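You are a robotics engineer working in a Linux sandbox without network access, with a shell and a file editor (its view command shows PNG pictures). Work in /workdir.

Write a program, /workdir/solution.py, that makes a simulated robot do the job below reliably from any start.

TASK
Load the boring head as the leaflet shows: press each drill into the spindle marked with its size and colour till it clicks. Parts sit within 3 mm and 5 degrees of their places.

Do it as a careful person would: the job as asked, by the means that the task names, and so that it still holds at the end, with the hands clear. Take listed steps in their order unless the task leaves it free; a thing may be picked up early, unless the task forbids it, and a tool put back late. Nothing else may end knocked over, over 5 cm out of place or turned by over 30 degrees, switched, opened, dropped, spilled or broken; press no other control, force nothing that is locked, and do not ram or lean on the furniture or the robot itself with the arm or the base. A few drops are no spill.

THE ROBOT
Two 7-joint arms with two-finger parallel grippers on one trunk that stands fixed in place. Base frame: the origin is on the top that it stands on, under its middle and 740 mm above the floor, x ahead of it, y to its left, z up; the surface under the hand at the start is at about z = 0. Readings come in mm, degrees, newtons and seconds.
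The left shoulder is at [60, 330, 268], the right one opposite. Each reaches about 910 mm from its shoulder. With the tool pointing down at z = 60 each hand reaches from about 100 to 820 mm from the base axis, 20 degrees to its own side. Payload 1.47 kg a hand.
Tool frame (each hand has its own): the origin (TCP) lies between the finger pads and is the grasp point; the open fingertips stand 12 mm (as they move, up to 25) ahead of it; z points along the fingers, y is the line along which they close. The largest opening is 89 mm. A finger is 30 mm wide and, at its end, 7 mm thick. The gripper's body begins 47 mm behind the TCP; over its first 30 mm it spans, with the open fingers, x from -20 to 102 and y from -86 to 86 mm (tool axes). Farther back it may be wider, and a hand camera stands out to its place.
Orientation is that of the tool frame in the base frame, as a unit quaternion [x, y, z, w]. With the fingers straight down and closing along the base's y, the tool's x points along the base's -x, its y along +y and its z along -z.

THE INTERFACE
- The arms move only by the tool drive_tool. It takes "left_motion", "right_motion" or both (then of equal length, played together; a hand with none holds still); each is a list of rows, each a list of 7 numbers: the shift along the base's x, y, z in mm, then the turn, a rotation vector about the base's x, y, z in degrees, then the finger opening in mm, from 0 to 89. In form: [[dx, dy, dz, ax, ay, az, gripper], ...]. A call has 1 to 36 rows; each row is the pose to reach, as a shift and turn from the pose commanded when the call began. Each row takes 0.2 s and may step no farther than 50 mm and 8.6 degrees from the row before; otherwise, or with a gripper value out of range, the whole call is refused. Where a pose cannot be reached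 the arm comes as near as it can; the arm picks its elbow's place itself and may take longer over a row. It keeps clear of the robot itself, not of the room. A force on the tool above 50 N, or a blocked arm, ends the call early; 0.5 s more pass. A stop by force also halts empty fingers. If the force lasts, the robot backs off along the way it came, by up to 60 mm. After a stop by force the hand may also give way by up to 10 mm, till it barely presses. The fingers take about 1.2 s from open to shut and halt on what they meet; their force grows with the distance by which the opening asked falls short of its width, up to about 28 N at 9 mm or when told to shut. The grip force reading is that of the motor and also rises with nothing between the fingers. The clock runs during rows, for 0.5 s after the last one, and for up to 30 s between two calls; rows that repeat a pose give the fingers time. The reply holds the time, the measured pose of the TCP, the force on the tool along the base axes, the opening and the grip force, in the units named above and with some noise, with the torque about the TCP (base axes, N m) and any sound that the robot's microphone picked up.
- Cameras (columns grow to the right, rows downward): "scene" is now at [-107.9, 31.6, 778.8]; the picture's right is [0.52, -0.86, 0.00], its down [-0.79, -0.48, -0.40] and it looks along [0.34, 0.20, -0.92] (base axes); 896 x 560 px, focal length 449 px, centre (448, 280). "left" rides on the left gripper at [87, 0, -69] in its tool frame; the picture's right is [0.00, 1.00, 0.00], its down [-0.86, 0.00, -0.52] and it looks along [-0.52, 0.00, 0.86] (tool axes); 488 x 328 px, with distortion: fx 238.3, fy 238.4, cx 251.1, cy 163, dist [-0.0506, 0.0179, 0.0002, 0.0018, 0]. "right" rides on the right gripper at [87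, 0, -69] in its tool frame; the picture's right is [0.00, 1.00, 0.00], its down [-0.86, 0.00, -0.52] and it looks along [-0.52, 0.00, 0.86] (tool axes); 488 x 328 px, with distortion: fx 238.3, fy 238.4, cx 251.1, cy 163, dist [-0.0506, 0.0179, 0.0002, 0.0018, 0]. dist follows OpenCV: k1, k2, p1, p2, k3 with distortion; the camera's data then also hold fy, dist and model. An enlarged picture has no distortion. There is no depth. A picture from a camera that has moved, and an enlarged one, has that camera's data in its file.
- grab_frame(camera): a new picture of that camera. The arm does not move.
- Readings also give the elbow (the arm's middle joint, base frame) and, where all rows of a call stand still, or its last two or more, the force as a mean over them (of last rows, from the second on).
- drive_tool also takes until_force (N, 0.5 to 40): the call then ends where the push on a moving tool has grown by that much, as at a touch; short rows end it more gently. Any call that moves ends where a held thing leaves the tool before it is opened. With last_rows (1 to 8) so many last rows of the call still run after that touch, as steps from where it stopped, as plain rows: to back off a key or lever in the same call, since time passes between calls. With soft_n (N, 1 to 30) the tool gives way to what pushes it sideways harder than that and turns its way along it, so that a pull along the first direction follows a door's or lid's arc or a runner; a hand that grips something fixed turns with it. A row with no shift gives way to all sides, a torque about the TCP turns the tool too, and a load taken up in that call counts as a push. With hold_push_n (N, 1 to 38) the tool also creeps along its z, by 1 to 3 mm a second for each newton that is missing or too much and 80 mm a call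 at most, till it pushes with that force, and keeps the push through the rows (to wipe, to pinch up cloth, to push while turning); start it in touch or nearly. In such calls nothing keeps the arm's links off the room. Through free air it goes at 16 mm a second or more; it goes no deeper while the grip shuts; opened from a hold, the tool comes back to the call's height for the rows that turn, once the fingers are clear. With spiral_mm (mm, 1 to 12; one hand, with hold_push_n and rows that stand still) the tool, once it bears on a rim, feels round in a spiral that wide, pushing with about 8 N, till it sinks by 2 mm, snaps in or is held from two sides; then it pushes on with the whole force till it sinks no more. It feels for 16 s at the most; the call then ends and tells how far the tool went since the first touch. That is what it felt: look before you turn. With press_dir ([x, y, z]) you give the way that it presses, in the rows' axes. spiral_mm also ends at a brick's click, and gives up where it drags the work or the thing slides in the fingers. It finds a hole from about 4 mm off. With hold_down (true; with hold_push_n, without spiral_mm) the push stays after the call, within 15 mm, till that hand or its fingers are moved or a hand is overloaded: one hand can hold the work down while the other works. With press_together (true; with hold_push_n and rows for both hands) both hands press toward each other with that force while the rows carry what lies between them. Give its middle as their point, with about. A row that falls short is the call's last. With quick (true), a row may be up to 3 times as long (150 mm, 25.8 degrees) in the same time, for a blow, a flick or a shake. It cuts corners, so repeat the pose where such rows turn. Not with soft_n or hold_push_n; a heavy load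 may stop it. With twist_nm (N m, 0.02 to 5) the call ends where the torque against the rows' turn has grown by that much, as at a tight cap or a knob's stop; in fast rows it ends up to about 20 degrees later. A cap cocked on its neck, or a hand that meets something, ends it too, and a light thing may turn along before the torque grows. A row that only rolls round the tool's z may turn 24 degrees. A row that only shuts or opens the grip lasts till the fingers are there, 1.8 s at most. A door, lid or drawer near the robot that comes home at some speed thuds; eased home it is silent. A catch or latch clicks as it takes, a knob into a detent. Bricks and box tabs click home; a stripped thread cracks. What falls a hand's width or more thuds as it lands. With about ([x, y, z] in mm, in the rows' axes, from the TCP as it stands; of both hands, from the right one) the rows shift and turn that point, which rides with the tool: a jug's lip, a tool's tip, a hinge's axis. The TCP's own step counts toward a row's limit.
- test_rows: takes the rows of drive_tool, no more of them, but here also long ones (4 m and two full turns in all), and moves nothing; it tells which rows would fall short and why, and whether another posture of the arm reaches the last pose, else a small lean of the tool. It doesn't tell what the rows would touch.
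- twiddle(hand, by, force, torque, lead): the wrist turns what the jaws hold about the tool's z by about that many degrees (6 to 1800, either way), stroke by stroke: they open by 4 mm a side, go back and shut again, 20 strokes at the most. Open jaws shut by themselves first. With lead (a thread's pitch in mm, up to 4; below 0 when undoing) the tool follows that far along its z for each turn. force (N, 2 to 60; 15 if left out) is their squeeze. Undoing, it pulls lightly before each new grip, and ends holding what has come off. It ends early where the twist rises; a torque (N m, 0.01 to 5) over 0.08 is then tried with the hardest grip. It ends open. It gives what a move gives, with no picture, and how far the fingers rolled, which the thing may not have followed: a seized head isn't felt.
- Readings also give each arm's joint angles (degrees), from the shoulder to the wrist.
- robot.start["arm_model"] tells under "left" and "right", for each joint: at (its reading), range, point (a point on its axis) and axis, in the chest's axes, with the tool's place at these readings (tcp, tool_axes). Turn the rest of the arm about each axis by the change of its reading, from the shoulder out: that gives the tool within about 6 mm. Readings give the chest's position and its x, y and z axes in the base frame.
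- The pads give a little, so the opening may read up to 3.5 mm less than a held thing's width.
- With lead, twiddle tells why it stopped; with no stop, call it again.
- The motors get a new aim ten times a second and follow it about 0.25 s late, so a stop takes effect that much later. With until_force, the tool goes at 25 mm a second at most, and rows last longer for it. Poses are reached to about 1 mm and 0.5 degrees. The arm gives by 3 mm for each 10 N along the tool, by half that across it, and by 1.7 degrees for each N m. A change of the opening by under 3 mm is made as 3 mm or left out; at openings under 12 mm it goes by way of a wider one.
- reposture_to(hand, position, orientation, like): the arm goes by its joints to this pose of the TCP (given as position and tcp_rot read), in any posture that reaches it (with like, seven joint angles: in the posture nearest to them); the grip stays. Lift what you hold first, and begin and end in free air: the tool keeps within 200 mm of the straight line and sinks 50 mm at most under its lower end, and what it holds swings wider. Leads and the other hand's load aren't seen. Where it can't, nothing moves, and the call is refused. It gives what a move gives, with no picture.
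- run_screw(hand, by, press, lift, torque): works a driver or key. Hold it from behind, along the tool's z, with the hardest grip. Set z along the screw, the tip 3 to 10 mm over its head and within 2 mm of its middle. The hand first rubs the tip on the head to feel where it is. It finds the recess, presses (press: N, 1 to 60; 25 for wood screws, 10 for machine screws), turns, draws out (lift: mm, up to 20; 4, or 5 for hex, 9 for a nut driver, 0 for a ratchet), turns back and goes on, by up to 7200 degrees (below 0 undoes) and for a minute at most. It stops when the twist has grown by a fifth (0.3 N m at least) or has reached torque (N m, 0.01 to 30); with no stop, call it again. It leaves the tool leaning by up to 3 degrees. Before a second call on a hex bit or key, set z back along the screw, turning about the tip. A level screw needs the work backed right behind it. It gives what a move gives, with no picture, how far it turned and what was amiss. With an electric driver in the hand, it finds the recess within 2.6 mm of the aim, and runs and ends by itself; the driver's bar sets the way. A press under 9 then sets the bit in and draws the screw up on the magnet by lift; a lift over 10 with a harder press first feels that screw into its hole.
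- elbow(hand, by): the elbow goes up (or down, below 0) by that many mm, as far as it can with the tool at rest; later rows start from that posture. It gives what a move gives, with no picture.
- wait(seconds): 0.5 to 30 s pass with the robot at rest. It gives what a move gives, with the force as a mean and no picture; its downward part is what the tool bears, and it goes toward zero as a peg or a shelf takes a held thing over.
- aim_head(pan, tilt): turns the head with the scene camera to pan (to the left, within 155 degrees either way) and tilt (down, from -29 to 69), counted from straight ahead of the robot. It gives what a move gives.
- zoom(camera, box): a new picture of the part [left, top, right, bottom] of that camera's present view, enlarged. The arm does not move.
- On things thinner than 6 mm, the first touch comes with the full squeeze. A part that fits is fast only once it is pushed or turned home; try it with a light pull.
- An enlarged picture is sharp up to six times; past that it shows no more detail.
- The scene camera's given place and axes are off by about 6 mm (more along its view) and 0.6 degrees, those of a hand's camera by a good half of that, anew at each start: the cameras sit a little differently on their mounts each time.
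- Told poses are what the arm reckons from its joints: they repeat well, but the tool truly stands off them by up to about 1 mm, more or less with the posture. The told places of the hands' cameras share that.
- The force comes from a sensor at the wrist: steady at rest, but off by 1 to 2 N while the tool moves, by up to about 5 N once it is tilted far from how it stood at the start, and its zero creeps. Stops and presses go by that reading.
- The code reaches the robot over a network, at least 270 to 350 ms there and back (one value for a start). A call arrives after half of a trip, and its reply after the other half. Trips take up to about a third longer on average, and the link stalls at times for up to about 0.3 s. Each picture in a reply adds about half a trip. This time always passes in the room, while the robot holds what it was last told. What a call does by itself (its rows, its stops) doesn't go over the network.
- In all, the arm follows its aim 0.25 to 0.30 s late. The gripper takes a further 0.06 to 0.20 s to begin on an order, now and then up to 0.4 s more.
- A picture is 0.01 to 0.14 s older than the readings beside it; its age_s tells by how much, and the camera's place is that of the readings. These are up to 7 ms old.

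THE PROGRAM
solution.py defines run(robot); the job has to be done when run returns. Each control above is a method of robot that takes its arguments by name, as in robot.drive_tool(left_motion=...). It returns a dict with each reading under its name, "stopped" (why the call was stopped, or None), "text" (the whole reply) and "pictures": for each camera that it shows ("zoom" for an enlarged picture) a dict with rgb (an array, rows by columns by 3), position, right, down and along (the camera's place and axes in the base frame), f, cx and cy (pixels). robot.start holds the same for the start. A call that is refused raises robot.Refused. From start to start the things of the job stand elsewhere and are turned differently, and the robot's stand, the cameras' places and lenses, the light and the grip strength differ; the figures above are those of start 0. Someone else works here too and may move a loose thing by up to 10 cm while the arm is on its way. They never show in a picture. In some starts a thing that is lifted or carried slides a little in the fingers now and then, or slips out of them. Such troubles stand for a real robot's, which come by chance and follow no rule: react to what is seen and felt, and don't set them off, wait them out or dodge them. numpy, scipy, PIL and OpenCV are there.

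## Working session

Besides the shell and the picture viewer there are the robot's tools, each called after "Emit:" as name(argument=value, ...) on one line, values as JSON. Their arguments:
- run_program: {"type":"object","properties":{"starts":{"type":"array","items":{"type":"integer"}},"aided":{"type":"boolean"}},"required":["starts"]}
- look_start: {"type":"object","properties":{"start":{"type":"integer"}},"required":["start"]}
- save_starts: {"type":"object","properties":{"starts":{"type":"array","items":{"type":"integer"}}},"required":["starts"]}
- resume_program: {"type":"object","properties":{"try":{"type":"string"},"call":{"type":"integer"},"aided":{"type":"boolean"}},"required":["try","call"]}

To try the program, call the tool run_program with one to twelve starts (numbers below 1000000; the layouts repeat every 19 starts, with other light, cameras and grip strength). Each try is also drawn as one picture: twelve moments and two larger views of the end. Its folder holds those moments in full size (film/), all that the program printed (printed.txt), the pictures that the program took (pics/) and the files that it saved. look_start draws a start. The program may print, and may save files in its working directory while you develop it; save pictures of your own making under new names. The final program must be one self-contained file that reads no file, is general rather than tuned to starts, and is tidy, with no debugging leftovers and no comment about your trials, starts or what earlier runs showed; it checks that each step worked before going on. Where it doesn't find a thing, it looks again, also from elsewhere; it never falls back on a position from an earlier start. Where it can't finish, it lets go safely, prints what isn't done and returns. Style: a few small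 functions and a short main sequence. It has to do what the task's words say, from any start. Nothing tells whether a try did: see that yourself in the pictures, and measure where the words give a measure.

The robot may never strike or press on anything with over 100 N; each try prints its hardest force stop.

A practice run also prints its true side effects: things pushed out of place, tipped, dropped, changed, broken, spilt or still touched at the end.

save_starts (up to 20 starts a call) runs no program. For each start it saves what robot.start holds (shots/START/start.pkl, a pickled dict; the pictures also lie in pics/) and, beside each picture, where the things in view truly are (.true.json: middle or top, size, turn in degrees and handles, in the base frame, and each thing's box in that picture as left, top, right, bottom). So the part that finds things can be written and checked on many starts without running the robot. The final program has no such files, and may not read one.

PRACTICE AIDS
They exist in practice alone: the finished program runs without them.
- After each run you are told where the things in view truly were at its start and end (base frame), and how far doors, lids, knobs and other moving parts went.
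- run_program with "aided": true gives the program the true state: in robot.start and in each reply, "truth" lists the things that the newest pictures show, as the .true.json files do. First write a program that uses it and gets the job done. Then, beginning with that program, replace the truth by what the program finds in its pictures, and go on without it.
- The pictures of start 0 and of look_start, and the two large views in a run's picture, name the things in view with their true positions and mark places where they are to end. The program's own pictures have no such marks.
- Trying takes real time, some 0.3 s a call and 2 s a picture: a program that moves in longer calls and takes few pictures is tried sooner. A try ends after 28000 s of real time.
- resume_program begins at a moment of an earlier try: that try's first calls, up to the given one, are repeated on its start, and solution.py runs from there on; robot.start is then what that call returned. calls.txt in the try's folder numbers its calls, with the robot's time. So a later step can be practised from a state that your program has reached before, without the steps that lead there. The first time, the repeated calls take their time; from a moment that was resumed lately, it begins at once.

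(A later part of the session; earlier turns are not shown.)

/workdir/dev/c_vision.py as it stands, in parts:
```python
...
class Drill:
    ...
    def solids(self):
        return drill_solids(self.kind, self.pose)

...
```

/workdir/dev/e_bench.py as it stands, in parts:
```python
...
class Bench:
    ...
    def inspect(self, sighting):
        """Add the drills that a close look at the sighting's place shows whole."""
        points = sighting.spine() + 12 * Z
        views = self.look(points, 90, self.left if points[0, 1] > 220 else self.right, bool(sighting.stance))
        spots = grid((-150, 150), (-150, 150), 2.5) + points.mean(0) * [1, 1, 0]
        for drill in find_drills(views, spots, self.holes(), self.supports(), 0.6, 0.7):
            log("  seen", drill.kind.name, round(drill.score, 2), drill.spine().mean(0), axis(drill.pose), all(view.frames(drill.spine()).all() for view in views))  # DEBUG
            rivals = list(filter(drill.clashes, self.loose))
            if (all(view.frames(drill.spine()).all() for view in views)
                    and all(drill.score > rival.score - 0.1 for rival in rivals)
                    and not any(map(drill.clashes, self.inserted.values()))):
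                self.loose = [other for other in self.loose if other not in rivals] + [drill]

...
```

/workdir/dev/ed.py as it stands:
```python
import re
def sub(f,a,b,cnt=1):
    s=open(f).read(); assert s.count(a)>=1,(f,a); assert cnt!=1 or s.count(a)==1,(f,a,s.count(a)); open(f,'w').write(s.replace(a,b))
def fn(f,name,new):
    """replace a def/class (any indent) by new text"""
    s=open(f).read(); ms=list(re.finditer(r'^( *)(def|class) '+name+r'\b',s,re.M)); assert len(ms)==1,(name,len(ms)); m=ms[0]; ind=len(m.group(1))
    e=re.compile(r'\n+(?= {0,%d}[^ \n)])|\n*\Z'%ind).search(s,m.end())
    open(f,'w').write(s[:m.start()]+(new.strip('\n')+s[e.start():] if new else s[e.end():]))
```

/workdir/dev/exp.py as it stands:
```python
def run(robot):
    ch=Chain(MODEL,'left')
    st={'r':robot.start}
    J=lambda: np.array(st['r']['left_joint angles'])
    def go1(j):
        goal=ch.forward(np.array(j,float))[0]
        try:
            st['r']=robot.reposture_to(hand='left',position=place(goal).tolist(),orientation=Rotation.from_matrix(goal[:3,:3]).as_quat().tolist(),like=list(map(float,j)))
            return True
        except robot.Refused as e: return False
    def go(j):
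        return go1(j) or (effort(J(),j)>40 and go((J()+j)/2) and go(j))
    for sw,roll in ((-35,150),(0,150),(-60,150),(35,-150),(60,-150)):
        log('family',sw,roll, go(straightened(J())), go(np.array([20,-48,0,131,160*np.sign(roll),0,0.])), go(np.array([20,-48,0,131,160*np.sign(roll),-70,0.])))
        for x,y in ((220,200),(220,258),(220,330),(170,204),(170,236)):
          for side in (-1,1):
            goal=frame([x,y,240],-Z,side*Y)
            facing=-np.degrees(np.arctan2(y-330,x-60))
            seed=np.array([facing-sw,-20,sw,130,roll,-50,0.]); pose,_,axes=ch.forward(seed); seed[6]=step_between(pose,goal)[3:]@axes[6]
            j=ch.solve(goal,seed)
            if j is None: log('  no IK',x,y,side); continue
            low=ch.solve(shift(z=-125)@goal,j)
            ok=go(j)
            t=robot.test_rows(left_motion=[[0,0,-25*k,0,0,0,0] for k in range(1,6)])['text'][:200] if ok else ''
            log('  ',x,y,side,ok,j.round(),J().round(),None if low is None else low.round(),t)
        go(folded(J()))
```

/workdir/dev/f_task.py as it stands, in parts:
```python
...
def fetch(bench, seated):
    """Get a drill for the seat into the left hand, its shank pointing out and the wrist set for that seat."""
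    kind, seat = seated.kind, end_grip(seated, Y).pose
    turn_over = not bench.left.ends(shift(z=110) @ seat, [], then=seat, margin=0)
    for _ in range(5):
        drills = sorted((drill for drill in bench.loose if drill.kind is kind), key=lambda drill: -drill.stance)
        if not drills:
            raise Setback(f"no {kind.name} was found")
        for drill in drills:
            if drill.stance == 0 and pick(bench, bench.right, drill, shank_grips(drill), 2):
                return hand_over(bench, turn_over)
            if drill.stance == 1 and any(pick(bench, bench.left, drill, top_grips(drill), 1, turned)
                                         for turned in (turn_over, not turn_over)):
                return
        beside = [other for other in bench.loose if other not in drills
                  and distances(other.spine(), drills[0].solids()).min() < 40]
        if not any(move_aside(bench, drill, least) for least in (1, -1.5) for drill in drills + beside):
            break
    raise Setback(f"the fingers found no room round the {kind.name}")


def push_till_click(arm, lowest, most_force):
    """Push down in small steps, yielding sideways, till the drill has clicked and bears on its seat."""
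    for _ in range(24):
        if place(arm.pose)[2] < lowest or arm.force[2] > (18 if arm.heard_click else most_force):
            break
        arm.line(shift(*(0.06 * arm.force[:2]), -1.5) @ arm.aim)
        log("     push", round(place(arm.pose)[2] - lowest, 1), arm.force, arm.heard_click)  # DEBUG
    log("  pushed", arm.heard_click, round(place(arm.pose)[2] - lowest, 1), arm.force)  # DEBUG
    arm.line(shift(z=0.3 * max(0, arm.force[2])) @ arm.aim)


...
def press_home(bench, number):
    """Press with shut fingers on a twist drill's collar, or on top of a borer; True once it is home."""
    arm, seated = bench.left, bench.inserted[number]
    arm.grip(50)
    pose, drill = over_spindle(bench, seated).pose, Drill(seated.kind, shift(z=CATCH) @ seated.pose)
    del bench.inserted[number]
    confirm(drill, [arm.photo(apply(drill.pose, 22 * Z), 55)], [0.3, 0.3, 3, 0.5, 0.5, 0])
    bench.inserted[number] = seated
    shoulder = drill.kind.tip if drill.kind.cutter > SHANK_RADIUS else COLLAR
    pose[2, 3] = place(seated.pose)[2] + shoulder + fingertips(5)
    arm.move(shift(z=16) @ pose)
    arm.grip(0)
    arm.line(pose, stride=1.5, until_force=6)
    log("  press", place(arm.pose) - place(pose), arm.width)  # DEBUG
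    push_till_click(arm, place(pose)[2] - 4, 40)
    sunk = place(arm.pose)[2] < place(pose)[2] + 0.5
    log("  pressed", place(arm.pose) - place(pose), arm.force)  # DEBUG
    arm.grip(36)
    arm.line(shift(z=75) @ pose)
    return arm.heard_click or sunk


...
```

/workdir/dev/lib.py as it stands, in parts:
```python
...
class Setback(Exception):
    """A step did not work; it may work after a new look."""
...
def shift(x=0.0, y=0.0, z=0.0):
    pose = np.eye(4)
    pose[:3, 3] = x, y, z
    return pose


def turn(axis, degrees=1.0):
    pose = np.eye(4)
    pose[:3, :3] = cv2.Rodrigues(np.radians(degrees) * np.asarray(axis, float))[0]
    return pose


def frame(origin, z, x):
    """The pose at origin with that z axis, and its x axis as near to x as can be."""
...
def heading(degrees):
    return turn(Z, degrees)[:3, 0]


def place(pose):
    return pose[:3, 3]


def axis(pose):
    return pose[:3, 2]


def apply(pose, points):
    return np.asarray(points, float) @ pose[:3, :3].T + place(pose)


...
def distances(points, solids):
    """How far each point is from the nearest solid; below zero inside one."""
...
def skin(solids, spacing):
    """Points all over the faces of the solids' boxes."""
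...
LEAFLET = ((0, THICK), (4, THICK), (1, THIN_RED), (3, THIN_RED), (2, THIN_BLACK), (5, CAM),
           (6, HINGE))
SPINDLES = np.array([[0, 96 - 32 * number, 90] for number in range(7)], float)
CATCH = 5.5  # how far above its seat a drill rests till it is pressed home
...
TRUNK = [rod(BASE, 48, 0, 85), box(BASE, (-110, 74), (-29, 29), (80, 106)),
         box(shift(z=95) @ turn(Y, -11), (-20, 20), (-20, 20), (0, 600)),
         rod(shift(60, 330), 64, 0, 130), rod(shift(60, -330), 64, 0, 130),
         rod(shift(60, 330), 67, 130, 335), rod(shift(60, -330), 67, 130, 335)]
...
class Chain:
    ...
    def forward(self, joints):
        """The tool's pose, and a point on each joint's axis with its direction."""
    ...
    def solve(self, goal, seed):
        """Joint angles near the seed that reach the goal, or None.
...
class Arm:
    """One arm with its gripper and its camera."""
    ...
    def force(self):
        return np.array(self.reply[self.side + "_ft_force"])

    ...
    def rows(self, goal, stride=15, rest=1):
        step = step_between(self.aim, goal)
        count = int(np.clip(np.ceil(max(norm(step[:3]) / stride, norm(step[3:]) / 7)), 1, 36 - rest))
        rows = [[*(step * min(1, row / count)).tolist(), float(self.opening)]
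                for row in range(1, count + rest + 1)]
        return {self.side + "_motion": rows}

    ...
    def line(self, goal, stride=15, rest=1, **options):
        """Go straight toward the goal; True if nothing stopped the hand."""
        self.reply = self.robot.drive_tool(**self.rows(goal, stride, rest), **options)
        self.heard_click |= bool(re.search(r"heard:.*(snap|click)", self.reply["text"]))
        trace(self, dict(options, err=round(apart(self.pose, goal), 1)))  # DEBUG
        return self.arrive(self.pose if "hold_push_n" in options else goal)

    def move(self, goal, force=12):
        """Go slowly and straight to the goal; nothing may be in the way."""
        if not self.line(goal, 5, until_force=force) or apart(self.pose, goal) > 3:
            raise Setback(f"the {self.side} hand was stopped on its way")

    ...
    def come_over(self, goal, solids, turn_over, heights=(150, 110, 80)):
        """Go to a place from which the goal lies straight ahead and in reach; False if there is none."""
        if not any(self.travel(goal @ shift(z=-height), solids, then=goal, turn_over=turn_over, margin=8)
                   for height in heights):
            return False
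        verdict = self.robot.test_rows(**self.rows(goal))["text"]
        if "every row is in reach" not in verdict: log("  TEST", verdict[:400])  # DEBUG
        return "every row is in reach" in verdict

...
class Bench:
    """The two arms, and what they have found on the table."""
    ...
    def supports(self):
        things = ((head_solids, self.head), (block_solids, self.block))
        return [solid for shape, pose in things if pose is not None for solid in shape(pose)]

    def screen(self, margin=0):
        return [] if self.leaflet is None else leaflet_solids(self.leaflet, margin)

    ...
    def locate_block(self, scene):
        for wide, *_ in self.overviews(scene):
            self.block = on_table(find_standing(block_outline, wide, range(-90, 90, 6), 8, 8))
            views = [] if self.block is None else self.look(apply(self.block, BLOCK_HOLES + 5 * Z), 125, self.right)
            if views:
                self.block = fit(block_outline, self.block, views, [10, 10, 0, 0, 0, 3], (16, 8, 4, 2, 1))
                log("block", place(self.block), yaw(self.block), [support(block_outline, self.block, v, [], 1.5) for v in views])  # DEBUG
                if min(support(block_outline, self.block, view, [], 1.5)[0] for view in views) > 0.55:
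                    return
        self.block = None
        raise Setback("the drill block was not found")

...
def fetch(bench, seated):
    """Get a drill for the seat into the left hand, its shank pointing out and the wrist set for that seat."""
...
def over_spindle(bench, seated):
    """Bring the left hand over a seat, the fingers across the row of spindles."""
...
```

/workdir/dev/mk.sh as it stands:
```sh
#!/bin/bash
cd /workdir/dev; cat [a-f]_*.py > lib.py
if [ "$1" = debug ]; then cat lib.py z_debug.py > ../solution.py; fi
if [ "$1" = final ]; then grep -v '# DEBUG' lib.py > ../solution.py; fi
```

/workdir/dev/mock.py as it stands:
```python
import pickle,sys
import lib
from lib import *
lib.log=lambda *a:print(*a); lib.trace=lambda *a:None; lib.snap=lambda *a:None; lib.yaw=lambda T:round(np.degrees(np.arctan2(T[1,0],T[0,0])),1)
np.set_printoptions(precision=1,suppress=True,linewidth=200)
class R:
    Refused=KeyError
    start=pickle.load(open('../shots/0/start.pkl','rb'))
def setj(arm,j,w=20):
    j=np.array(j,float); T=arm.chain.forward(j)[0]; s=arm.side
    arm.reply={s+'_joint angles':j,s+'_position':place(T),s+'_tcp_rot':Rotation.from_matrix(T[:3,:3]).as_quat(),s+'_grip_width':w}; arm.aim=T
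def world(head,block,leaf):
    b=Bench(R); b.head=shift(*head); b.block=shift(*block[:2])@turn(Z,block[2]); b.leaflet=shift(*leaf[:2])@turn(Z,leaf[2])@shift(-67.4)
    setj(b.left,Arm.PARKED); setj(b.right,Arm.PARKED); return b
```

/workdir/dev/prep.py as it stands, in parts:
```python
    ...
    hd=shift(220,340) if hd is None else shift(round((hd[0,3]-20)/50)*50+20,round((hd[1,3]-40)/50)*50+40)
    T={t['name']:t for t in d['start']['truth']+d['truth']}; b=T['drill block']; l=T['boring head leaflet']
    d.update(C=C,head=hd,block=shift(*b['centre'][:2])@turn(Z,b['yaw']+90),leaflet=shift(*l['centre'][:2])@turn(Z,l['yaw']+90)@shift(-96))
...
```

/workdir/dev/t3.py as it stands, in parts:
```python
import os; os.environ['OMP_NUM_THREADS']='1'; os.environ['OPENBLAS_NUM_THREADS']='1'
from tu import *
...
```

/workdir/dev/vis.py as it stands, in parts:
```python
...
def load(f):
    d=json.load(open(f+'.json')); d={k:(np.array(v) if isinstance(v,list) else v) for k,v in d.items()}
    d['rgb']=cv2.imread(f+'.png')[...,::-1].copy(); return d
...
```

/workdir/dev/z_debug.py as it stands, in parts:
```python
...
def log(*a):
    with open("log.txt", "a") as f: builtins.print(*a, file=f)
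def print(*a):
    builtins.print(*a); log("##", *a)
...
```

```bash
cd /workdir/runs && for s in 74 58 65; do echo == $s; grep  'press\|snap\|limit at' 022_start$s/log.txt | cut -c1-150; done; grep -B25 -A6 'limit at' 022_start58/log.txt | cut -c1-170
```

```text
== 74
  press [ 0.8 -0.5 16. ] 8.2
    t 208.1 left [270.  336.1 143.7] F [-0.9, 1.8, 12.5] w 7.5 {'err': 5.6}  ['heard: snap']
  pressed [0.4 0.6 8. ] [2.1 3.7 6.2]
  press [ 0.6 -0.3 16.3] 8.2
    t 289.3 left [269.9 207.7 136.4] F [0.6, 1.7, 10.3] w 7.5 {'err': 5.5}  ['heard: snap']
  pressed [ 0.4 -0.   1.4] [ 2.5 -0.2  5.2]
  press [ 0.6 -0.2 16.2] 4.8
    t 397.6 left [270.1 303.6 146.6] F [-0.8, 0.2, 8.8] w 4.8 {'err': 3.7}  ['heard: snap']
  pressed [ 0.5  0.4 -0.7] [ 3.  -0.3  5.6]
  press [ 0.6 -0.2 15.7] 4.8
    t 527.9 left [269.8 240.  135.6] F [0.2, 0.3, 10.7] w 4.8 {'err': 5.3}  ['heard: snap']
  pressed [ 0.1  0.8 -0.5] [2.4 1.3 5.8]
  press [ 0.7 -0.3 15.8] 4.8
    t 693.0 left [270.5 271.6 143.3] F [-2.4, 1.8, 11.3] w 4.8 {'err': 5.4}  ['heard: snap']
  pressed [ 0.5  0.5 -0.6] [ 4.3 -2.4  4. ]
  press [ 0.7 -0.5  4.9] 0.0
    t 818.9 left [269.4 178.  170.3] F [2.0, 1.7, 6.5] w 0.0 {'err': 4.8}  ['heard: snap']
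  pressed [-0.1  2.3 -0.9] [2.  1.7 6.5]
  press [ 1.3 -0.5  4.5] 0.0
    t 969.8 left [271.7 143.1 174.9] F [-1.0, 1.6, 7.9] w 0.0 {'err': 4.3}  ['heard: snap']
  pressed [ 1.1  0.3 -0.8] [-1.5  1.9  6.6]
== 58
  press [-0.2 -0.3 16. ] 8.1
    t 235.6 left [220.6 285.2 146.6] F [-2.2, -0.7, 8.9] w 8.1 {'err': 3.6}  ['heard: snap']
  pressed [-0.6  0.1 10.8] [1.3 0.9 2.3]
  press [-0.  -0.1 15.7] 8.1
    t 316.5 left [219.9 156.9 136.7] F [-1.1, 0.2, 14.1] w 8.1 {'err': 8.2}  ['heard: snap']
  pressed [-0.4  0.2  1.5] [ 1.7 -1.   5.9]
  press [-0.2  0.1 15.6] 4.8
    t 422.3 left [220.4 253.5 144.9] F [-2.2, 0.1, 9.1] w 4.8 {'err': 3.9}  ['heard: snap']
  pressed [-0.5  0.5  0.5] [ 0.9 -1.2  4.2]
  press [-0.  -0.2 10. ] 4.8
    t 589.8 left [220.  189.  136.3] F [-2.4, 0.7, 12.9] w 4.8 {'err': 7.1}  ['heard: snap']
  pressed [-0.6  0.  -0.5] [ 0.8 -2.5  4.1]
  press [-0.4  0.  15.7] 4.8
    t 759.4 left [220.5 220.2 146.9] F [-1.6, -1.4, 10.5] w 4.8 {'err': 4.4}  ['heard: snap']
  pressed [-0.6 -1.8  2.1] [ 1.4 -3.9  4.7]
  press [ 0.4 -0.3  3.5] 0.0
    t 934.8 left [220.  127.  170.5] F [0.3, 0.1, 0.9] w 0.0 {'err': 6.1} STOP ['heard: snap', 'stopped in row 2 (left hand): the force on the tool pa
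  pressed [-0.1  1.8 -1. ] [0.3 0.1 0.9]
  press [ 0.5 -0.2  4.1] 0.0
    t 1085.0 left [221.1  92.6 175. ] F [0.2, 1.8, 8.6] w 0.0 {'err': 4.5}  ['heard: snap']
  pressed [ 0.8  0.  -1. ] [0.2 1.4 6.7]
== 65
  press [ 0.   0.1 16. ] 7.6
    t 173.0 left [320.4 236.  146.2] F [-3.5, 0.7, 9.7] w 7.6 {'err': 4.5}  ['heard: snap']
  pressed [-0.3  0.3 11.2] [ 0.6 -0.6  5.4]
  press [ 0.1  0.1 15.4] 7.6
    t 238.8 left [320.8 107.7 145.3] F [-2.6, 1.8, 10.1] w 7.6 {'err': 5.7}  ['heard: snap']
  pressed [ 0.3 -0.1 10.4] [0.1 1.3 7.3]
  press [ 0.2 -0.  15.8] 4.8
    t 405.2 left [320.9 203.3 146.3] F [-2.8, 0.3, 9.8] w 4.8 {'err': 4.8}  ['heard: snap']
  pressed [-0.4 -0.6 -0.2] [ 2.3 -2.8  5.9]
  press [ 0.  -0.1 15.8] 4.8
    t 702.1 left [320.4 139.2 141.4] F [-1.8, -1.0, 9.4] w 4.8 {'err': 6.1}  ['heard: snap']
  pressed [-0.4 -0.6 -0.7] [ 1.8 -1.2  5.8]
  press [ 0.4  0.1 16.1] 4.8
    t 810.1 left [320.7 171.  145.8] F [-2.7, 0.6, 10.5] w 4.8 {'err': 5.5}  ['heard: snap']
  pressed [-0.3 -0.7 -0.7] [ 2.3 -2.1  5.8]
    t 905.3 left [320.5  78.  118.9] F [0.0, -0.7, 0.8] w 20.0 {'hold_push_n': 10, 'spiral_mm': 6, 'err': 15.0} STOP ['the left tool went since the fi
  press [ 0.8 -0.6  4. ] 0.0
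    t 1013.8 left [321.8  42.8 174.8] F [-1.3, 1.4, 9.8] w 0.0 {'err': 5.6}  ['heard: snap']
  pressed [ 1.6 -1.  -1.1] [-0.9  1.   7.5]
    t 914.7 left [220.5 124.9 175. ] F [0.3, 0.0, 0.4] w 0.0 {'until_force': 6, 'err': 3.5} STOP ['stopped in row 12 (left hand): the force on the tool changed by as much
  press [ 0.4 -0.3  3.5] 0.0
     push 7.5 [0.3 0.2 2.2] False
     push 7.4 [-1.3  2.7  6.9] False
     push 7.4 [-1.9  3.8  9.3] False
     push 7.4 [-1.2  5.7 13.2] False
     push 7.4 [-1.5  4.  14.7] False
     push 7.3 [-3.1  5.8 19.3] False
     push 7.3 [-3.8  6.9 21.6] False
     push 7.3 [-2.8  6.3 24.5] False
    t 926.1 left [221.4 125.  174.8] F [-3.5, 7.0, 26.8] w 0.0 {'err': 13.6}  []
     push 7.3 [-3.5  7.  26.8] False
    t 927.3 left [221.4 125.  174.7] F [-5.0, 8.8, 31.6] w 0.0 {'err': 15.0}  []
     push 7.2 [-5.   8.8 31.6] False
    t 928.6 left [221.4 125.1 174.7] F [-6.0, 7.1, 32.8] w 0.0 {'err': 16.6}  []
     push 7.2 [-6.   7.1 32.8] False
    t 929.9 left [221.3 125.1 174.6] F [-4.8, 9.2, 36.6] w 0.0 {'err': 18.1}  []
     push 7.1 [-4.8  9.2 36.6] False
    t 931.1 left [221.3 125.2 174.6] F [-5.4, 7.3, 37.7] w 0.0 {'err': 19.7}  []
     push 7.1 [-5.4  7.3 37.7] False
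    t 932.4 left [221.3 125.2 174.5] F [-6.3, 8.1, 40.0] w 0.0 {'err': 21.2}  []
     push 7.0 [-6.3  8.1 40. ] False
    t 933.7 left [221.2 125.2 174.5] F [-4.8, 10.2, 43.8] w 0.0 {'err': 22.8}  []
     push 7.0 [-4.8 10.2 43.8] False
  pushed False 7.0 [-4.8 10.2 43.8]
    t 934.8 left [220.  127.  170.5] F [0.3, 0.1, 0.9] w 0.0 {'err': 6.1} STOP ['heard: snap', 'stopped in row 2 (left hand): the force on the tool passed its limit at 55
  pressed [-0.1  1.8 -1. ] [0.3 0.1 0.9]
    go left 941.7 [288.1 438.  328.7] 1 [ 10 -70 -23 149 -22  80  -1]
    go right 949.4 [ 133.3 -116.9  176.7] 1 [ 48 -42  25 156  11  74  57]
pick right black 35 mm borer [ 136.  -151.7   10.5] 20.0 32.0 tilt 12 room 38.3
  confirm black 35 mm borer [ 0.   0.3 -0.8 -0.2 -0.   0. ] 0.96
    pic 30
```

```bash
cd /workdir/dev && python3 - <<'E'
from ed import *
sub('f_task.py','for _ in range(24):','for _ in range(32):')
sub('f_task.py','0.06 * arm.force[:2]','0.2 * arm.force[:2]')
sub('f_task.py','arm.line(shift(z=0.3 * max(0, arm.force[2])) @ arm.aim)','arm.line(arm.pose, stride=5)\n    log("     eased", arm.force)  # DEBUG')
sub('f_task.py','arm.move(shift(z=16) @ pose)','arm.move(shift(z=CATCH + 5) @ pose)')
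sub('e_bench.py','drill.score > rival.score - 0.1','drill.score > rival.score')
sub('f_task.py','''    raise Setback(f"the fingers found no room''','''    bench.loose = []
    raise Setback(f"the fingers found no room''')
E
./mk.sh debug; cat t6.py; nproc; grep -h '^head\|^block\|^leaf' ../runs/021_start7[0-1]/log.txt
```

```text
from t3 import *
res=pickle.load(open('t3.pkl','rb'))
class Fake:
    class Refused(Exception): pass
    def __init__(s,st): s.start=st
def world(n):
    d=A[n]; b=Bench(Fake(d['start'])); b.head,b.block,b.leaflet=d['head'],d['block'],d['leaflet']
    for m,k,t,R,dt in res:
        if m==n:
            for x,e,i in R:
                if i and norm(e)<3 and x.kind.name!=THICK.name: b.loose.append(Drill([q for q in KINDS if q.name==x.kind.name][0],x.pose))
    b.inserted={k:Drill(kind,b.head@shift(*SPINDLES[k])@shift(z=10)) for k,kind in LEAFLET[:2]}
    return b
def reach(a,g,sol):
    for q in a.chain.postures(g.pose@shift(z=-80)):
        if a.chain.solve(g.pose,q) is not None: return True
def w(n):
    b=world(n); o=f'{n} L{n%19}:'
    for x in sorted(b.loose,key=lambda x:KINDS.index(x.kind)):
        sol=b.solids(x); t0=time.time()
        for nm,gen,a in ((('tip',tip_grips,b.left),) if x.upright else (('S',shank_grips,b.right),('ANY',any_grips,b.right),('LEFT',any_grips,b.left))):
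            g=next((g for g in ranked(gen(x),sol,1) if reach(a,g,sol)),None)
            if g: o+=f' | {x.kind.name[:8]} {nm} w{g.width:.0f}/{g.opening:.0f} t{angle(axis(g.pose),-Z):.0f} c{clearance(g.pose,g.opening,TRUNK+sol,4):.1f}'; break
        else: o+=f' | {x.kind.name[:8]} NONE {place(x.pose)}'
        b.loose.remove(x)
    return o
if __name__=='__main__':
    for o in Pool(2).map(w,list(A)): print(o)
2
leaflet [467.5  24.9 132.3] 4.0
head [169.8 139.7  -0.3] 0.1 [(1.0, 1.0), (1.0, 1.0)]
block [ 169.5 -149.2    0. ] 0.1 [(0.7933821, 1.0), (0.84833974, 0.9596774193548387)]
leaflet [466.6 127.5 132.3] -5.5
head [219.8 189.9  -0.7] 0.1 [(1.0, 1.0), (1.0, 1.0)]
block [204.8 -63.6   0. ] -5.9 [(0.89978135, 0.9838709677419355), (0.8648485, 1.0)]
leaflet [474.  129.3 132.3] -5.6
```

```bash
cd /workdir/dev && cat > mc.py <<'E'
import os; os.environ['OMP_NUM_THREADS']='1'; os.environ['OPENBLAS_NUM_THREADS']='1'
from mock import *
import json,glob,time,traceback
LOG=[]
lib.log=lambda *a:LOG.append(' '.join(map(str,a)))
lib.confirm=lambda *a,**k:None
Arm.photo=lambda *a,**k:None
class Sim:
    Refused=KeyError
    start=R.start
    def __init__(s): s.b=None; s.want=10
    def arm(s,side): return getattr(s.b,side)
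    def rep(s,a,j,w,text=''):
        T=a.chain.forward(j)[0]; d=a.side
        return {d+'_joint angles':np.array(j),d+'_position':place(T),d+'_tcp_rot':Rotation.from_matrix(T[:3,:3]).as_quat(),d+'_grip_width':w,d+'_ft_force':[0,0,0],'stopped':None,'text':text,'time':0}
    def path(s,k):
        side='left' if 'left_motion' in k else 'right'; a=s.arm(side); j=a.joints; prev=np.zeros(6); rows=k[side+'_motion']
        assert 1<=len(rows)<=36
        for r in rows:
            r=np.array(r); assert norm(r[:3]-prev[:3])<=50 and norm(r[3:6]-prev[3:6])<=8.6 and 0<=r[6]<=89; prev=r
        for r in rows[::-3][::-1]:
            T=shift(*(place(a.aim)+r[:3])); T[:3,:3]=turn(r[3:6])[:3,:3]@a.aim[:3,:3]
            q=a.chain.solve(T,j)
            if q is None: return a,j,r[6],False
            j=q
        return a,j,r[6],True
    def drive_tool(s,**k):
        a,j,w,ok=s.path(k); return s.rep(a,j,w or (a.width if a.load else s.want),'' if ok else 'out of reach')
    def test_rows(s,**k):
        a,j,w,ok=s.path(k); T=a.chain.forward(j)[0]
        ok=ok and distances(apply(T,np.outer([-200,-150,-100,-60],Z)),TRUNK).min()>66
        return {'text':'every row is in reach' if ok else 'no'}
    def reposture_to(s,hand,position,orientation,like):
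        a=s.arm(hand); return s.rep(a,np.array(like),a.width)
_take=lib.take
def take(arm,drill,pose,width): arm.robot.want=width; _take(arm,drill,pose,width)
lib.take=take
def lie(kind,xy,yaw): return Drill(kind,frame([*xy,10.5],heading(yaw),Z)@turn(Y,kind.resting_pitch))
def insp(b,d): b.loose.append(lie(d.kind,place(d.pose)[:2],np.degrees(np.arctan2(*axis(d.pose)[1::-1]))))
Bench.inspect=insp
def layout(n):
    th={}
    for f in glob.glob(f'../shots/{n}/pics/*.true.json'):
        for t in json.load(open(f))['things']: th[t['name']]=t
    return th
HEADS={0:(220,290),1:(220,190),2:(220,290),3:(270,340),4:(320,240),5:(270,190),6:(220,140),8:(320,140),9:(170,190),10:(320,140),11:(220,240),12:(320,140),13:(170,140),14:(220,190),15:(220,340),16:(270,190),17:(270,240),18:(270,190)}
def mk(n):
    th=layout(n); s=Sim(); b=Bench(s); s.b=b; bl,lf=th['drill block'],th['boring head leaflet']
    b.head=shift(*HEADS[n]); b.block=shift(*bl['centre'][:2])@turn(Z,bl['yaw']+90); b.leaflet=shift(*lf['centre'][:2])@turn(Z,lf['yaw']+90)@shift(-94)
    for a in (b.left,b.right): a.reply=s.rep(a,Arm.PARKED,89); a.aim=a.pose
    b.marks=cKDTree([[HEADS[n][0]+270,HEADS[n][1]-570+d,0] for d in (-80,0,80)]+[[0,0,0],[74,0,0]]); return b
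def trial(seed,inverted=False):
    rng=np.random.default_rng(seed); n=list(HEADS)[seed%len(HEADS)]; b=mk(n); step=6 if inverted else rng.integers(2,7); num,kind=LEAFLET[step]
    b.inserted={k:Drill(kd,b.head@shift(*(SPINDLES[k]+10*Z))) for k,kd in LEAFLET[:step]}
    while True:
        xy=(place(b.block)+heading(rng.uniform(0,360))*rng.uniform(80,180)+heading(rng.uniform(0,360))*rng.uniform(60,100))[:2]
        d=Drill(kind,shift(*xy,50.5)@turn(X,180)) if inverted else lie(kind,xy,rng.uniform(0,360))
        if distances(skin(d.solids(),5),b.supports()+b.screen()+TRUNK).min()>3: break
    b.loose=[d]; LOG.clear(); t=time.time(); seated=Drill(kind,b.head@shift(*(SPINDLES[num]+10*Z))); p0=d.pose
    try: fetch(b,seated); over_spindle(b,seated); r='ok'
    except Setback as e: r='FAIL '+str(e)
    except Exception: r='CRASH '+traceback.format_exc()
    return f'{seed} L{n} {kind.name[:9]} {place(p0)[:2]} {axis(p0)} {r} {time.time()-t:.0f}s '+' | '.join(l.split(kind.name)[0]+l.split(']')[-1] for l in LOG if l.startswith('pick'))+f' T{sum("TEST" in l for l in LOG)}'
if __name__=='__main__':
    for seed in range(int(sys.argv[1]),int(sys.argv[2])): print(trial(seed,len(sys.argv)>3),flush=True)
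E
grep -h '^head' ../runs/01[89]_start{59,61,64,66,67}/log.txt; timeout 250 python3 mc.py 0 6 inv; (nohup python3 mc.py 0 200 > mc.out 2>&1 &)
```

```text
head [220.4 290.2  -0.3] -0.2 [(0.9785714, 1.0), (1.0, 1.0)]
head [319.3 239.5  -0.1] -0.0 [(1.0, 1.0), (0.9785372, 1.0)]
head [220.7 289.9   0.3] 0.0 [(1.0, 1.0), (1.0, 1.0)]
head [270.  189.3  -0. ] -0.2 [(1.0, 1.0), (1.0, 1.0)]
head [320.5 139.1   0.3] -0.1 [(1.0, 1.0), (1.0, 1.0)]
0 L0 black 35  [ 222.4 -222.3] [ 0. -0. -1.] ok 3s pick right  20.0 36.0 tilt 20 room 76.9 | pick right  10.0 22.0 tilt 0 room 24.8 T0
1 L1 black 35  [129.9 -49.9] [ 0. -0. -1.] ok 3s pick right  20.0 36.0 tilt 20 room 21.2 | pick right  10.0 22.0 tilt 0 room 12.8 T8
2 L2 black 35  [120.1 -32.4] [ 0. -0. -1.] ok 1s pick right  20.0 36.0 tilt 20 room 22.0 | pick right  10.0 22.0 tilt 0 room 35.4 T4
3 L3 black 35  [389.4  13.1] [ 0. -0. -1.] ok 1s pick right  20.0 36.0 tilt 0 room 40.0 | pick right  10.0 22.0 tilt 0 room 24.3 T0
4 L4 black 35  [ 415.4 -119.3] [ 0. -0. -1.] ok 1s pick right  20.0 36.0 tilt 0 room 57.1 | pick right  10.0 22.0 tilt 0 room 56.0 T0
5 L5 black 35  [ 253.4 -258.2] [ 0. -0. -1.] ok 2s pick right  20.0 36.0 tilt 20 room 40.1 | pick right  10.0 22.0 tilt 0 room 97.3 T0
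```

Emit:
run_program(starts=[76,77,78,79,80,81,82,83,84,85,86,89])

```text
start 76: the program ran to its end; ended at 834 s after 355 calls; force stops 0; side effects: none; picture: runs/023_start76/film.png
truly, at the start (base frame, mm): thick drill middle [198.0, 16.0, 55.0], turned -89.0 degrees; thin drill middle [346.0, 58.0, 10.0], turned -125.0 degrees; thin drill middle [171.0, -115.0, 10.0], turned -79.0 degrees; thin drill middle [331.0, -63.0, 10.0], turned 4.0 degrees; thick drill middle [253.0, 42.0, 55.0], turned -89.0 degrees; cam borer middle [305.0, 119.0, 10.0], turned 76.0 degrees; hinge borer middle [107.0, -73.0, 13.0], turned 14.0 degrees; boring head leaflet middle [513.0, 134.0, 133.0], turned -93.0 degrees; torch middle [490.0, -280.0, 22.0], turned -110.0 degrees; drill block middle [226.0, -9.0, 15.0], turned -89.0 degrees; chuck box middle [610.0, -210.0, 25.0], turned -86.0 degrees
truly, at the end (base frame, mm): thick drill middle [220.0, 258.0, 114.0], turned -59.0 degrees; thin drill middle [220.0, 354.0, 106.0], turned 0.0 degrees; thin drill middle [220.0, 322.0, 106.0], turned -12.0 degrees; thin drill middle [220.0, 290.0, 106.0], turned 1.0 degrees; thick drill middle [220.0, 386.0, 114.0], turned -58.0 degrees; cam borer middle [220.0, 226.0, 109.0], turned 11.0 degrees; hinge borer middle [220.0, 195.0, 111.0], turned 117.0 degrees; torch middle [490.0, -280.0, 22.0], turned -110.0 degrees; folding rule middle [450.0, 670.0, 17.0], turned -78.0 degrees; boring head leaflet middle [513.0, 134.0, 133.0], turned -93.0 degrees
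Spindle 7: the black 35 mm borer slipped out of the right hand.
All seven drills are home.

start 77: the program ran to its end; ended at 983 s after 410 calls; force stops 0; side effects: none; picture: runs/023_start77/film.png
truly, at the start (base frame, mm): thick drill middle [211.0, -96.0, 55.0], turned -76.0 degrees; thin drill middle [340.0, -195.0, 10.0], turned -145.0 degrees; thin drill middle [188.0, 40.0, 18.0], turned 3.0 degrees; thin drill middle [217.0, -250.0, 10.0], turned -9.0 degrees; thick drill middle [258.0, -59.0, 55.0], turned -76.0 degrees; cam borer middle [121.0, 4.0, 10.0], turned 95.0 degrees; hinge borer middle [147.0, -150.0, 13.0], turned 95.0 degrees; boring head leaflet middle [547.0, 121.0, 133.0], turned -88.0 degrees; drill block middle [244.0, -114.0, 15.0], turned -76.0 degrees; torch middle [490.0, -380.0, 22.0], turned -110.0 degrees
truly, at the end (base frame, mm): thick drill middle [220.0, 158.0, 114.0], turned -76.0 degrees; thin drill middle [220.0, 190.0, 106.0], turned -11.0 degrees; thin drill middle [220.0, 222.0, 106.0], turned -12.0 degrees; thin drill middle [220.0, 254.0, 106.0], turned -12.0 degrees; thick drill middle [220.0, 286.0, 114.0], turned -46.0 degrees; cam borer middle [220.0, 126.0, 109.0], turned -11.0 degrees; hinge borer middle [220.0, 95.0, 111.0], turned -89.0 degrees; torch middle [490.0, -380.0, 22.0], turned -110.0 degrees; folding rule middle [450.0, 570.0, 17.0], turned -78.0 degrees; stop pin box middle [610.0, 430.0, 23.0], turned -95.0 degrees; collet box middle [610.0, -460.0, 20.0], turned -97.0 degrees
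All seven drills are home.

start 78: the program ran to its end; ended at 1101 s after 444 calls; force stops 0; side effects: none; picture: runs/023_start78/film.png
truly, at the start (base frame, mm): thick drill middle [193.0, 25.0, 55.0], turned -90.0 degrees; thin drill middle [286.0, 57.0, 10.0], turned 105.0 degrees; thin drill middle [152.0, 144.0, 10.0], turned -176.0 degrees; thin drill middle [131.0, -18.0, 10.0], turned -175.0 degrees; thick drill middle [248.0, 50.0, 55.0], turned -90.0 degrees; cam borer middle [320.0, -82.0, 10.0], turned -65.0 degrees; hinge borer middle [127.0, 42.0, 13.0], turned -175.0 degrees; boring head leaflet middle [445.0, 229.0, 133.0], turned -98.0 degrees; folding rule middle [450.0, 670.0, 17.0], turned -78.0 degrees; drill block middle [220.0, 0.0, 15.0], turned -90.0 degrees; stop pin box middle [610.0, 530.0, 23.0], turned -95.0 degrees; chuck box middle [610.0, -210.0, 25.0], turned -86.0 degrees; torch middle [490.0, -280.0, 22.0], turned -110.0 degrees; steel parts dish middle [580.0, 710.0, 21.0], turned -90.0 degrees
truly, at the end (base frame, mm): thick drill middle [220.0, 257.0, 114.0], turned -59.0 degrees; thin drill middle [220.0, 290.0, 106.0], turned -14.0 degrees; thin drill middle [220.0, 322.0, 106.0], turned 25.0 degrees; thin drill middle [220.0, 354.0, 106.0], turned -13.0 degrees; thick drill middle [220.0, 385.0, 114.0], turned -58.0 degrees; cam borer middle [220.0, 226.0, 109.0], turned 2.0 degrees; hinge borer middle [220.0, 194.0, 111.0], turned -89.0 degrees; boring head leaflet middle [445.0, 229.0, 133.0], turned -98.0 degrees; torch middle [490.0, -280.0, 22.0], turned -110.0 degrees; folding rule middle [450.0, 670.0, 17.0], turned -78.0 degrees
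Spindle 4: the fingers found no room round the red 5 mm drill.
Spindle 4: the fingers found no room round the red 5 mm drill.
All seven drills are home.

start 79: the program ran to its end; ended at 937 s after 398 calls; force stops 0; side effects: none; picture: runs/023_start79/film.png
truly, at the start (base frame, mm): thick drill middle [248.0, 65.0, 55.0], turned -93.0 degrees; thin drill middle [155.0, 31.0, 10.0], turned -19.0 degrees; thin drill middle [324.0, -88.0, 10.0], turned 148.0 degrees; thin drill middle [298.0, 195.0, 18.0], turned -180.0 degrees; thick drill middle [304.0, 88.0, 55.0], turned -93.0 degrees; cam borer middle [396.0, 112.0, 10.0], turned -40.0 degrees; hinge borer middle [196.0, -74.0, 13.0], turned 1.0 degrees; boring head leaflet middle [589.0, 297.0, 133.0], turned -85.0 degrees; drill block middle [274.0, 39.0, 15.0], turned -93.0 degrees; torch middle [540.0, -230.0, 22.0], turned -110.0 degrees; chuck box middle [660.0, -160.0, 25.0], turned -86.0 degrees
truly, at the end (base frame, mm): thick drill middle [270.0, 308.0, 114.0], turned -93.0 degrees; thin drill middle [270.0, 404.0, 106.0], turned 0.0 degrees; thin drill middle [270.0, 372.0, 106.0], turned 12.0 degrees; thin drill middle [270.0, 340.0, 106.0], turned -78.0 degrees; thick drill middle [270.0, 436.0, 114.0], turned -60.0 degrees; cam borer middle [270.0, 276.0, 109.0], turned 11.0 degrees; hinge borer middle [271.0, 244.0, 111.0], turned -90.0 degrees; boring head leaflet middle [589.0, 297.0, 133.0], turned -85.0 degrees; small roller middle [320.0, -730.0, 24.0], turned -90.0 degrees; torch middle [540.0, -230.0, 22.0], turned -110.0 degrees; paint brush middle [510.0, -650.0, 8.0], turned -98.0 degrees
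Spindle 7: the black 35 mm borer slipped out of the right hand.
All seven drills are home.

start 80: the program ran to its end; ended at 839 s after 368 calls; force stops 0; side effects: none; picture: runs/023_start80/film.png
truly, at the start (base frame, mm): thick drill middle [204.0, -37.0, 55.0], turned -95.0 degrees; thin drill middle [301.0, -21.0, 10.0], turned 92.0 degrees; thin drill middle [416.0, 64.0, 10.0], turned 167.0 degrees; thin drill middle [345.0, 67.0, 10.0], turned -180.0 degrees; thick drill middle [261.0, -17.0, 55.0], turned -95.0 degrees; cam borer middle [265.0, 101.0, 12.0], turned -119.0 degrees; hinge borer middle [148.0, -180.0, 13.0], turned 70.0 degrees; drill block middle [230.0, -65.0, 15.0], turned -95.0 degrees; boring head leaflet middle [626.0, 109.0, 133.0], turned -96.0 degrees
truly, at the end (base frame, mm): thick drill middle [320.0, 336.0, 114.0], turned -64.0 degrees; thin drill middle [320.0, 240.0, 106.0], turned -82.0 degrees; thin drill middle [320.0, 272.0, 106.0], turned 3.0 degrees; thin drill middle [320.0, 304.0, 106.0], turned -12.0 degrees; thick drill middle [320.0, 208.0, 114.0], turned -96.0 degrees; cam borer middle [320.0, 176.0, 109.0], turned 54.0 degrees; hinge borer middle [320.0, 144.0, 111.0], turned -39.0 degrees; torch middle [590.0, -330.0, 22.0], turned -110.0 degrees; folding rule middle [550.0, 620.0, 17.0], turned -78.0 degrees
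All seven drills are home.

start 81: the program ran to its end; ended at 846 s after 369 calls; force stops 0; side effects: none; picture: runs/023_start81/film.png
truly, at the start (base frame, mm): thick drill middle [242.0, -75.0, 55.0], turned -90.0 degrees; thin drill middle [154.0, -80.0, 10.0], turned 69.0 degrees; thin drill middle [309.0, -246.0, 10.0], turned 125.0 degrees; thin drill middle [198.0, -117.0, 10.0], turned -110.0 degrees; thick drill middle [297.0, -50.0, 55.0], turned -90.0 degrees; cam borer middle [166.0, -19.0, 10.0], turned -150.0 degrees; hinge borer middle [282.0, 47.0, 21.0], turned 89.0 degrees; boring head leaflet middle [510.0, 21.0, 133.0], turned -100.0 degrees; drill block middle [270.0, -100.0, 15.0], turned -90.0 degrees; torch middle [540.0, -380.0, 22.0], turned -110.0 degrees; chuck box middle [660.0, -310.0, 25.0], turned -86.0 degrees; collet box middle [660.0, -460.0, 20.0], turned -97.0 degrees
truly, at the end (base frame, mm): thick drill middle [270.0, 286.0, 114.0], turned -90.0 degrees; thin drill middle [270.0, 190.0, 106.0], turned 12.0 degrees; thin drill middle [270.0, 222.0, 106.0], turned -14.0 degrees; thin drill middle [270.0, 254.0, 106.0], turned -12.0 degrees; thick drill middle [270.0, 158.0, 114.0], turned -90.0 degrees; cam borer middle [270.0, 126.0, 109.0], turned -11.0 degrees; hinge borer middle [270.0, 93.0, 111.0], turned -90.0 degrees; torch middle [540.0, -380.0, 22.0], turned -110.0 degrees; folding rule middle [500.0, 570.0, 17.0], turned -78.0 degrees
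All seven drills are home.

start 82: the program ran to its end; ended at 946 s after 399 calls; force stops 0; side effects: none; picture: runs/023_start82/film.png
truly, at the start (base frame, mm): thick drill middle [221.0, -141.0, 55.0], turned -88.0 degrees; thin drill middle [225.0, -328.0, 10.0], turned -48.0 degrees; thin drill middle [131.0, -27.0, 10.0], turned -123.0 degrees; thin drill middle [252.0, 6.0, 18.0], turned -15.0 degrees; thick drill middle [275.0, -114.0, 55.0], turned -88.0 degrees; cam borer middle [336.0, -176.0, 10.0], turned 18.0 degrees; hinge borer middle [285.0, -280.0, 13.0], turned 104.0 degrees; boring head leaflet middle [533.0, 94.0, 133.0], turned -88.0 degrees; drill block middle [249.0, -165.0, 15.0], turned -88.0 degrees; torch middle [490.0, -430.0, 22.0], turned -110.0 degrees; chuck box middle [610.0, -360.0, 25.0], turned -86.0 degrees
truly, at the end (base frame, mm): thick drill middle [220.0, 236.0, 114.0], turned -57.0 degrees; thin drill middle [220.0, 204.0, 106.0], turned -12.0 degrees; thin drill middle [220.0, 172.0, 106.0], turned -11.0 degrees; thin drill middle [220.0, 139.0, 106.0], turned 1.0 degrees; thick drill middle [220.0, 108.0, 114.0], turned -87.0 degrees; cam borer middle [220.0, 76.0, 109.0], turned -11.0 degrees; hinge borer middle [220.0, 43.0, 111.0], turned -91.0 degrees; folding rule middle [450.0, 520.0, 17.0], turned -78.0 degrees; torch middle [490.0, -430.0, 22.0], turned -110.0 degrees; drill block middle [248.0, -165.0, 15.0], turned -88.0 degrees; steel parts dish middle [580.0, 560.0, 21.0], turned -90.0 degrees; stop pin box middle [610.0, 380.0, 23.0], turned -95.0 degrees; chuck box middle [610.0, -360.0, 25.0], turned -86.0 degrees
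Spindle 7: the right hand got no proper hold of the black 35 mm borer.
All seven drills are home.

start 83: the program ran to its end; ended at 787 s after 334 calls; force stops 0; side effects: none; picture: runs/023_start83/film.png
truly, at the start (base frame, mm): thick drill middle [193.0, 25.0, 55.0], turned -90.0 degrees; thin drill middle [315.0, 66.0, 10.0], turned -7.0 degrees; thin drill middle [106.0, 6.0, 10.0], turned -56.0 degrees; thin drill middle [104.0, -85.0, 10.0], turned -4.0 degrees; thick drill middle [248.0, 50.0, 55.0], turned -90.0 degrees; cam borer middle [297.0, -134.0, 10.0], turned -128.0 degrees; hinge borer middle [292.0, -14.0, 13.0], turned 14.0 degrees; boring head leaflet middle [503.0, 131.0, 133.0], turned -88.0 degrees; chuck box middle [610.0, -210.0, 25.0], turned -86.0 degrees; drill block middle [220.0, 0.0, 15.0], turned -90.0 degrees; torch middle [490.0, -280.0, 22.0], turned -110.0 degrees
truly, at the end (base frame, mm): thick drill middle [220.0, 386.0, 114.0], turned -58.0 degrees; thin drill middle [220.0, 354.0, 106.0], turned 6.0 degrees; thin drill middle [220.0, 322.0, 106.0], turned -4.0 degrees; thin drill middle [220.0, 290.0, 106.0], turned 7.0 degrees; thick drill middle [220.0, 258.0, 114.0], turned -59.0 degrees; cam borer middle [220.0, 226.0, 109.0], turned -11.0 degrees; hinge borer middle [221.0, 194.0, 111.0], turned -111.0 degrees; torch middle [490.0, -280.0, 22.0], turned -110.0 degrees; folding rule middle [450.0, 670.0, 17.0], turned -78.0 degrees; boring head leaflet middle [503.0, 131.0, 133.0], turned -88.0 degrees
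All seven drills are home.

start 84: the program ran to its end; ended at 931 s after 398 calls; force stops 0; side effects: none; picture: runs/023_start84/film.png
truly, at the start (base frame, mm): thick drill middle [293.0, -125.0, 55.0], turned -90.0 degrees; thin drill middle [195.0, -188.0, 10.0], turned -175.0 degrees; thin drill middle [197.0, -80.0, 10.0], turned -35.0 degrees; thin drill middle [329.0, -35.0, 10.0], turned -97.0 degrees; thick drill middle [348.0, -100.0, 55.0], turned -90.0 degrees; cam borer middle [240.0, -138.0, 10.0], turned 133.0 degrees; hinge borer middle [392.0, -82.0, 13.0], turned 164.0 degrees; drill block middle [320.0, -150.0, 15.0], turned -90.0 degrees; boring head leaflet middle [581.0, -42.0, 133.0], turned -83.0 degrees
truly, at the end (base frame, mm): thick drill middle [320.0, 108.0, 114.0], turned -90.0 degrees; thin drill middle [320.0, 203.0, 106.0], turned -59.0 degrees; thin drill middle [320.0, 172.0, 106.0], turned 0.0 degrees; thin drill middle [320.0, 140.0, 106.0], turned 78.0 degrees; thick drill middle [320.0, 236.0, 114.0], turned -89.0 degrees; cam borer middle [320.0, 76.0, 109.0], turned -23.0 degrees; hinge borer middle [320.0, 44.0, 111.0], turned -90.0 degrees; folding rule middle [550.0, 520.0, 17.0], turned -78.0 degrees; drill block middle [320.0, -150.0, 15.0], turned -90.0 degrees; torch middle [590.0, -430.0, 22.0], turned -110.0 degrees
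Spindle 2: the right hand got no proper hold of the red 5 mm drill.
Spindle 4: the right hand was stopped on its way.
All seven drills are home.

start 85: the program ran to its end; ended at 1089 s after 457 calls; force stops 0; side effects: none; picture: runs/023_start85/film.png
truly, at the start (base frame, mm): thick drill middle [128.0, -65.0, 55.0], turned -81.0 degrees; thin drill middle [248.0, -35.0, 10.0], turned 46.0 degrees; thin drill middle [230.0, -81.0, 10.0], turned 88.0 degrees; thin drill middle [237.0, 14.0, 10.0], turned -40.0 degrees; thick drill middle [178.0, -32.0, 55.0], turned -81.0 degrees; cam borer middle [261.0, -122.0, 10.0], turned 113.0 degrees; hinge borer middle [131.0, 35.0, 13.0], turned -90.0 degrees; boring head leaflet middle [452.0, 106.0, 133.0], turned -101.0 degrees; drill block middle [159.0, -86.0, 15.0], turned -81.0 degrees; torch middle [540.0, -380.0, 22.0], turned -110.0 degrees
truly, at the end (base frame, mm): thick drill middle [270.0, 158.0, 114.0], turned -80.0 degrees; thin drill middle [270.0, 190.0, 106.0], turned -55.0 degrees; thin drill middle [270.0, 222.0, 106.0], turned 12.0 degrees; thin drill middle [270.0, 254.0, 106.0], turned -56.0 degrees; thick drill middle [270.0, 286.0, 114.0], turned -80.0 degrees; cam borer middle [270.0, 126.0, 109.0], turned -11.0 degrees; hinge borer middle [270.0, 93.0, 111.0], turned -13.0 degrees; torch middle [540.0, -380.0, 22.0], turned -110.0 degrees; folding rule middle [500.0, 570.0, 17.0], turned -78.0 degrees; boring head leaflet middle [454.0, 106.0, 133.0], turned -100.0 degrees
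Spindle 4: the red 5 mm drill slipped out of the right hand.
Spindle 7: the black 35 mm borer slipped out of the right hand.
All seven drills are home.

start 86: the program ran to its end; ended at 963 s after 407 calls; force stops 0; side effects: none; picture: runs/023_start86/film.png
truly, at the start (base frame, mm): thick drill middle [202.0, -84.0, 55.0], turned -80.0 degrees; thin drill middle [437.0, -69.0, 10.0], turned -32.0 degrees; thin drill middle [296.0, -87.0, 10.0], turned -76.0 degrees; thin drill middle [416.0, -243.0, 10.0], turned -126.0 degrees; thick drill middle [251.0, -49.0, 55.0], turned -80.0 degrees; cam borer middle [354.0, -303.0, 10.0], turned 45.0 degrees; hinge borer middle [169.0, -231.0, 13.0], turned -119.0 degrees; boring head leaflet middle [623.0, 27.0, 133.0], turned -87.0 degrees; drill block middle [233.0, -103.0, 15.0], turned -80.0 degrees; torch middle [590.0, -430.0, 22.0], turned -110.0 degrees
truly, at the end (base frame, mm): thick drill middle [320.0, 107.0, 114.0], turned -35.0 degrees; thin drill middle [320.0, 140.0, 106.0], turned -1.0 degrees; thin drill middle [320.0, 172.0, 106.0], turned -52.0 degrees; thin drill middle [320.0, 204.0, 106.0], turned -6.0 degrees; thick drill middle [320.0, 236.0, 114.0], turned -80.0 degrees; cam borer middle [320.0, 76.0, 109.0], turned -11.0 degrees; hinge borer middle [320.0, 44.0, 111.0], turned -14.0 degrees; folding rule middle [550.0, 520.0, 17.0], turned -78.0 degrees; torch middle [590.0, -430.0, 22.0], turned -110.0 degrees
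Spindle 5: the black 8 mm drill slipped out of the left hand.
Spindle 7: the black 35 mm borer slipped out of the right hand.
All seven drills are home.

start 89: the program ran to its end; ended at 995 s after 438 calls; force stops 0; side effects: none; picture: runs/023_start89/film.png
truly, at the start (base frame, mm): thick drill middle [142.0, -125.0, 55.0], turned -90.0 degrees; thin drill middle [142.0, -225.0, 47.0], turned 125.0 degrees; thin drill middle [252.0, -127.0, 10.0], turned 58.0 degrees; thin drill middle [115.0, -31.0, 10.0], turned 167.0 degrees; thick drill middle [197.0, -100.0, 55.0], turned -90.0 degrees; cam borer middle [186.0, -290.0, 10.0], turned -24.0 degrees; hinge borer middle [35.0, -179.0, 13.0], turned 32.0 degrees; boring head leaflet middle [482.0, 26.0, 133.0], turned -87.0 degrees; torch middle [440.0, -430.0, 22.0], turned -110.0 degrees; collet box middle [560.0, -510.0, 20.0], turned -97.0 degrees; chuck box middle [560.0, -360.0, 25.0], turned -86.0 degrees; duct tape middle [540.0, -770.0, 24.0], turned -90.0 degrees
truly, at the end (base frame, mm): thick drill middle [170.0, 236.0, 114.0], turned 147.0 degrees; thin drill middle [170.0, 204.0, 106.0], turned -78.0 degrees; thin drill middle [170.0, 172.0, 106.0], turned -180.0 degrees; thin drill middle [170.0, 140.0, 106.0], turned -12.0 degrees; thick drill middle [170.0, 108.0, 114.0], turned -89.0 degrees; cam borer middle [170.0, 76.0, 109.0], turned 12.0 degrees; hinge borer middle [170.0, 43.0, 111.0], turned -90.0 degrees; folding rule middle [400.0, 520.0, 17.0], turned -78.0 degrees; torch middle [440.0, -430.0, 22.0], turned -110.0 degrees; stop pin box middle [560.0, 380.0, 23.0], turned -95.0 degrees; chuck box middle [560.0, -360.0, 25.0], turned -86.0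 degrees; steel parts dish middle [530.0, 560.0, 21.0], turned -90.0 degrees; collet box middle [560.0, -510.0, 20.0], turned -97.0 degrees; drill block middle [170.0, -150.0, 15.0], turned -90.0 degrees
All seven drills are home.
```

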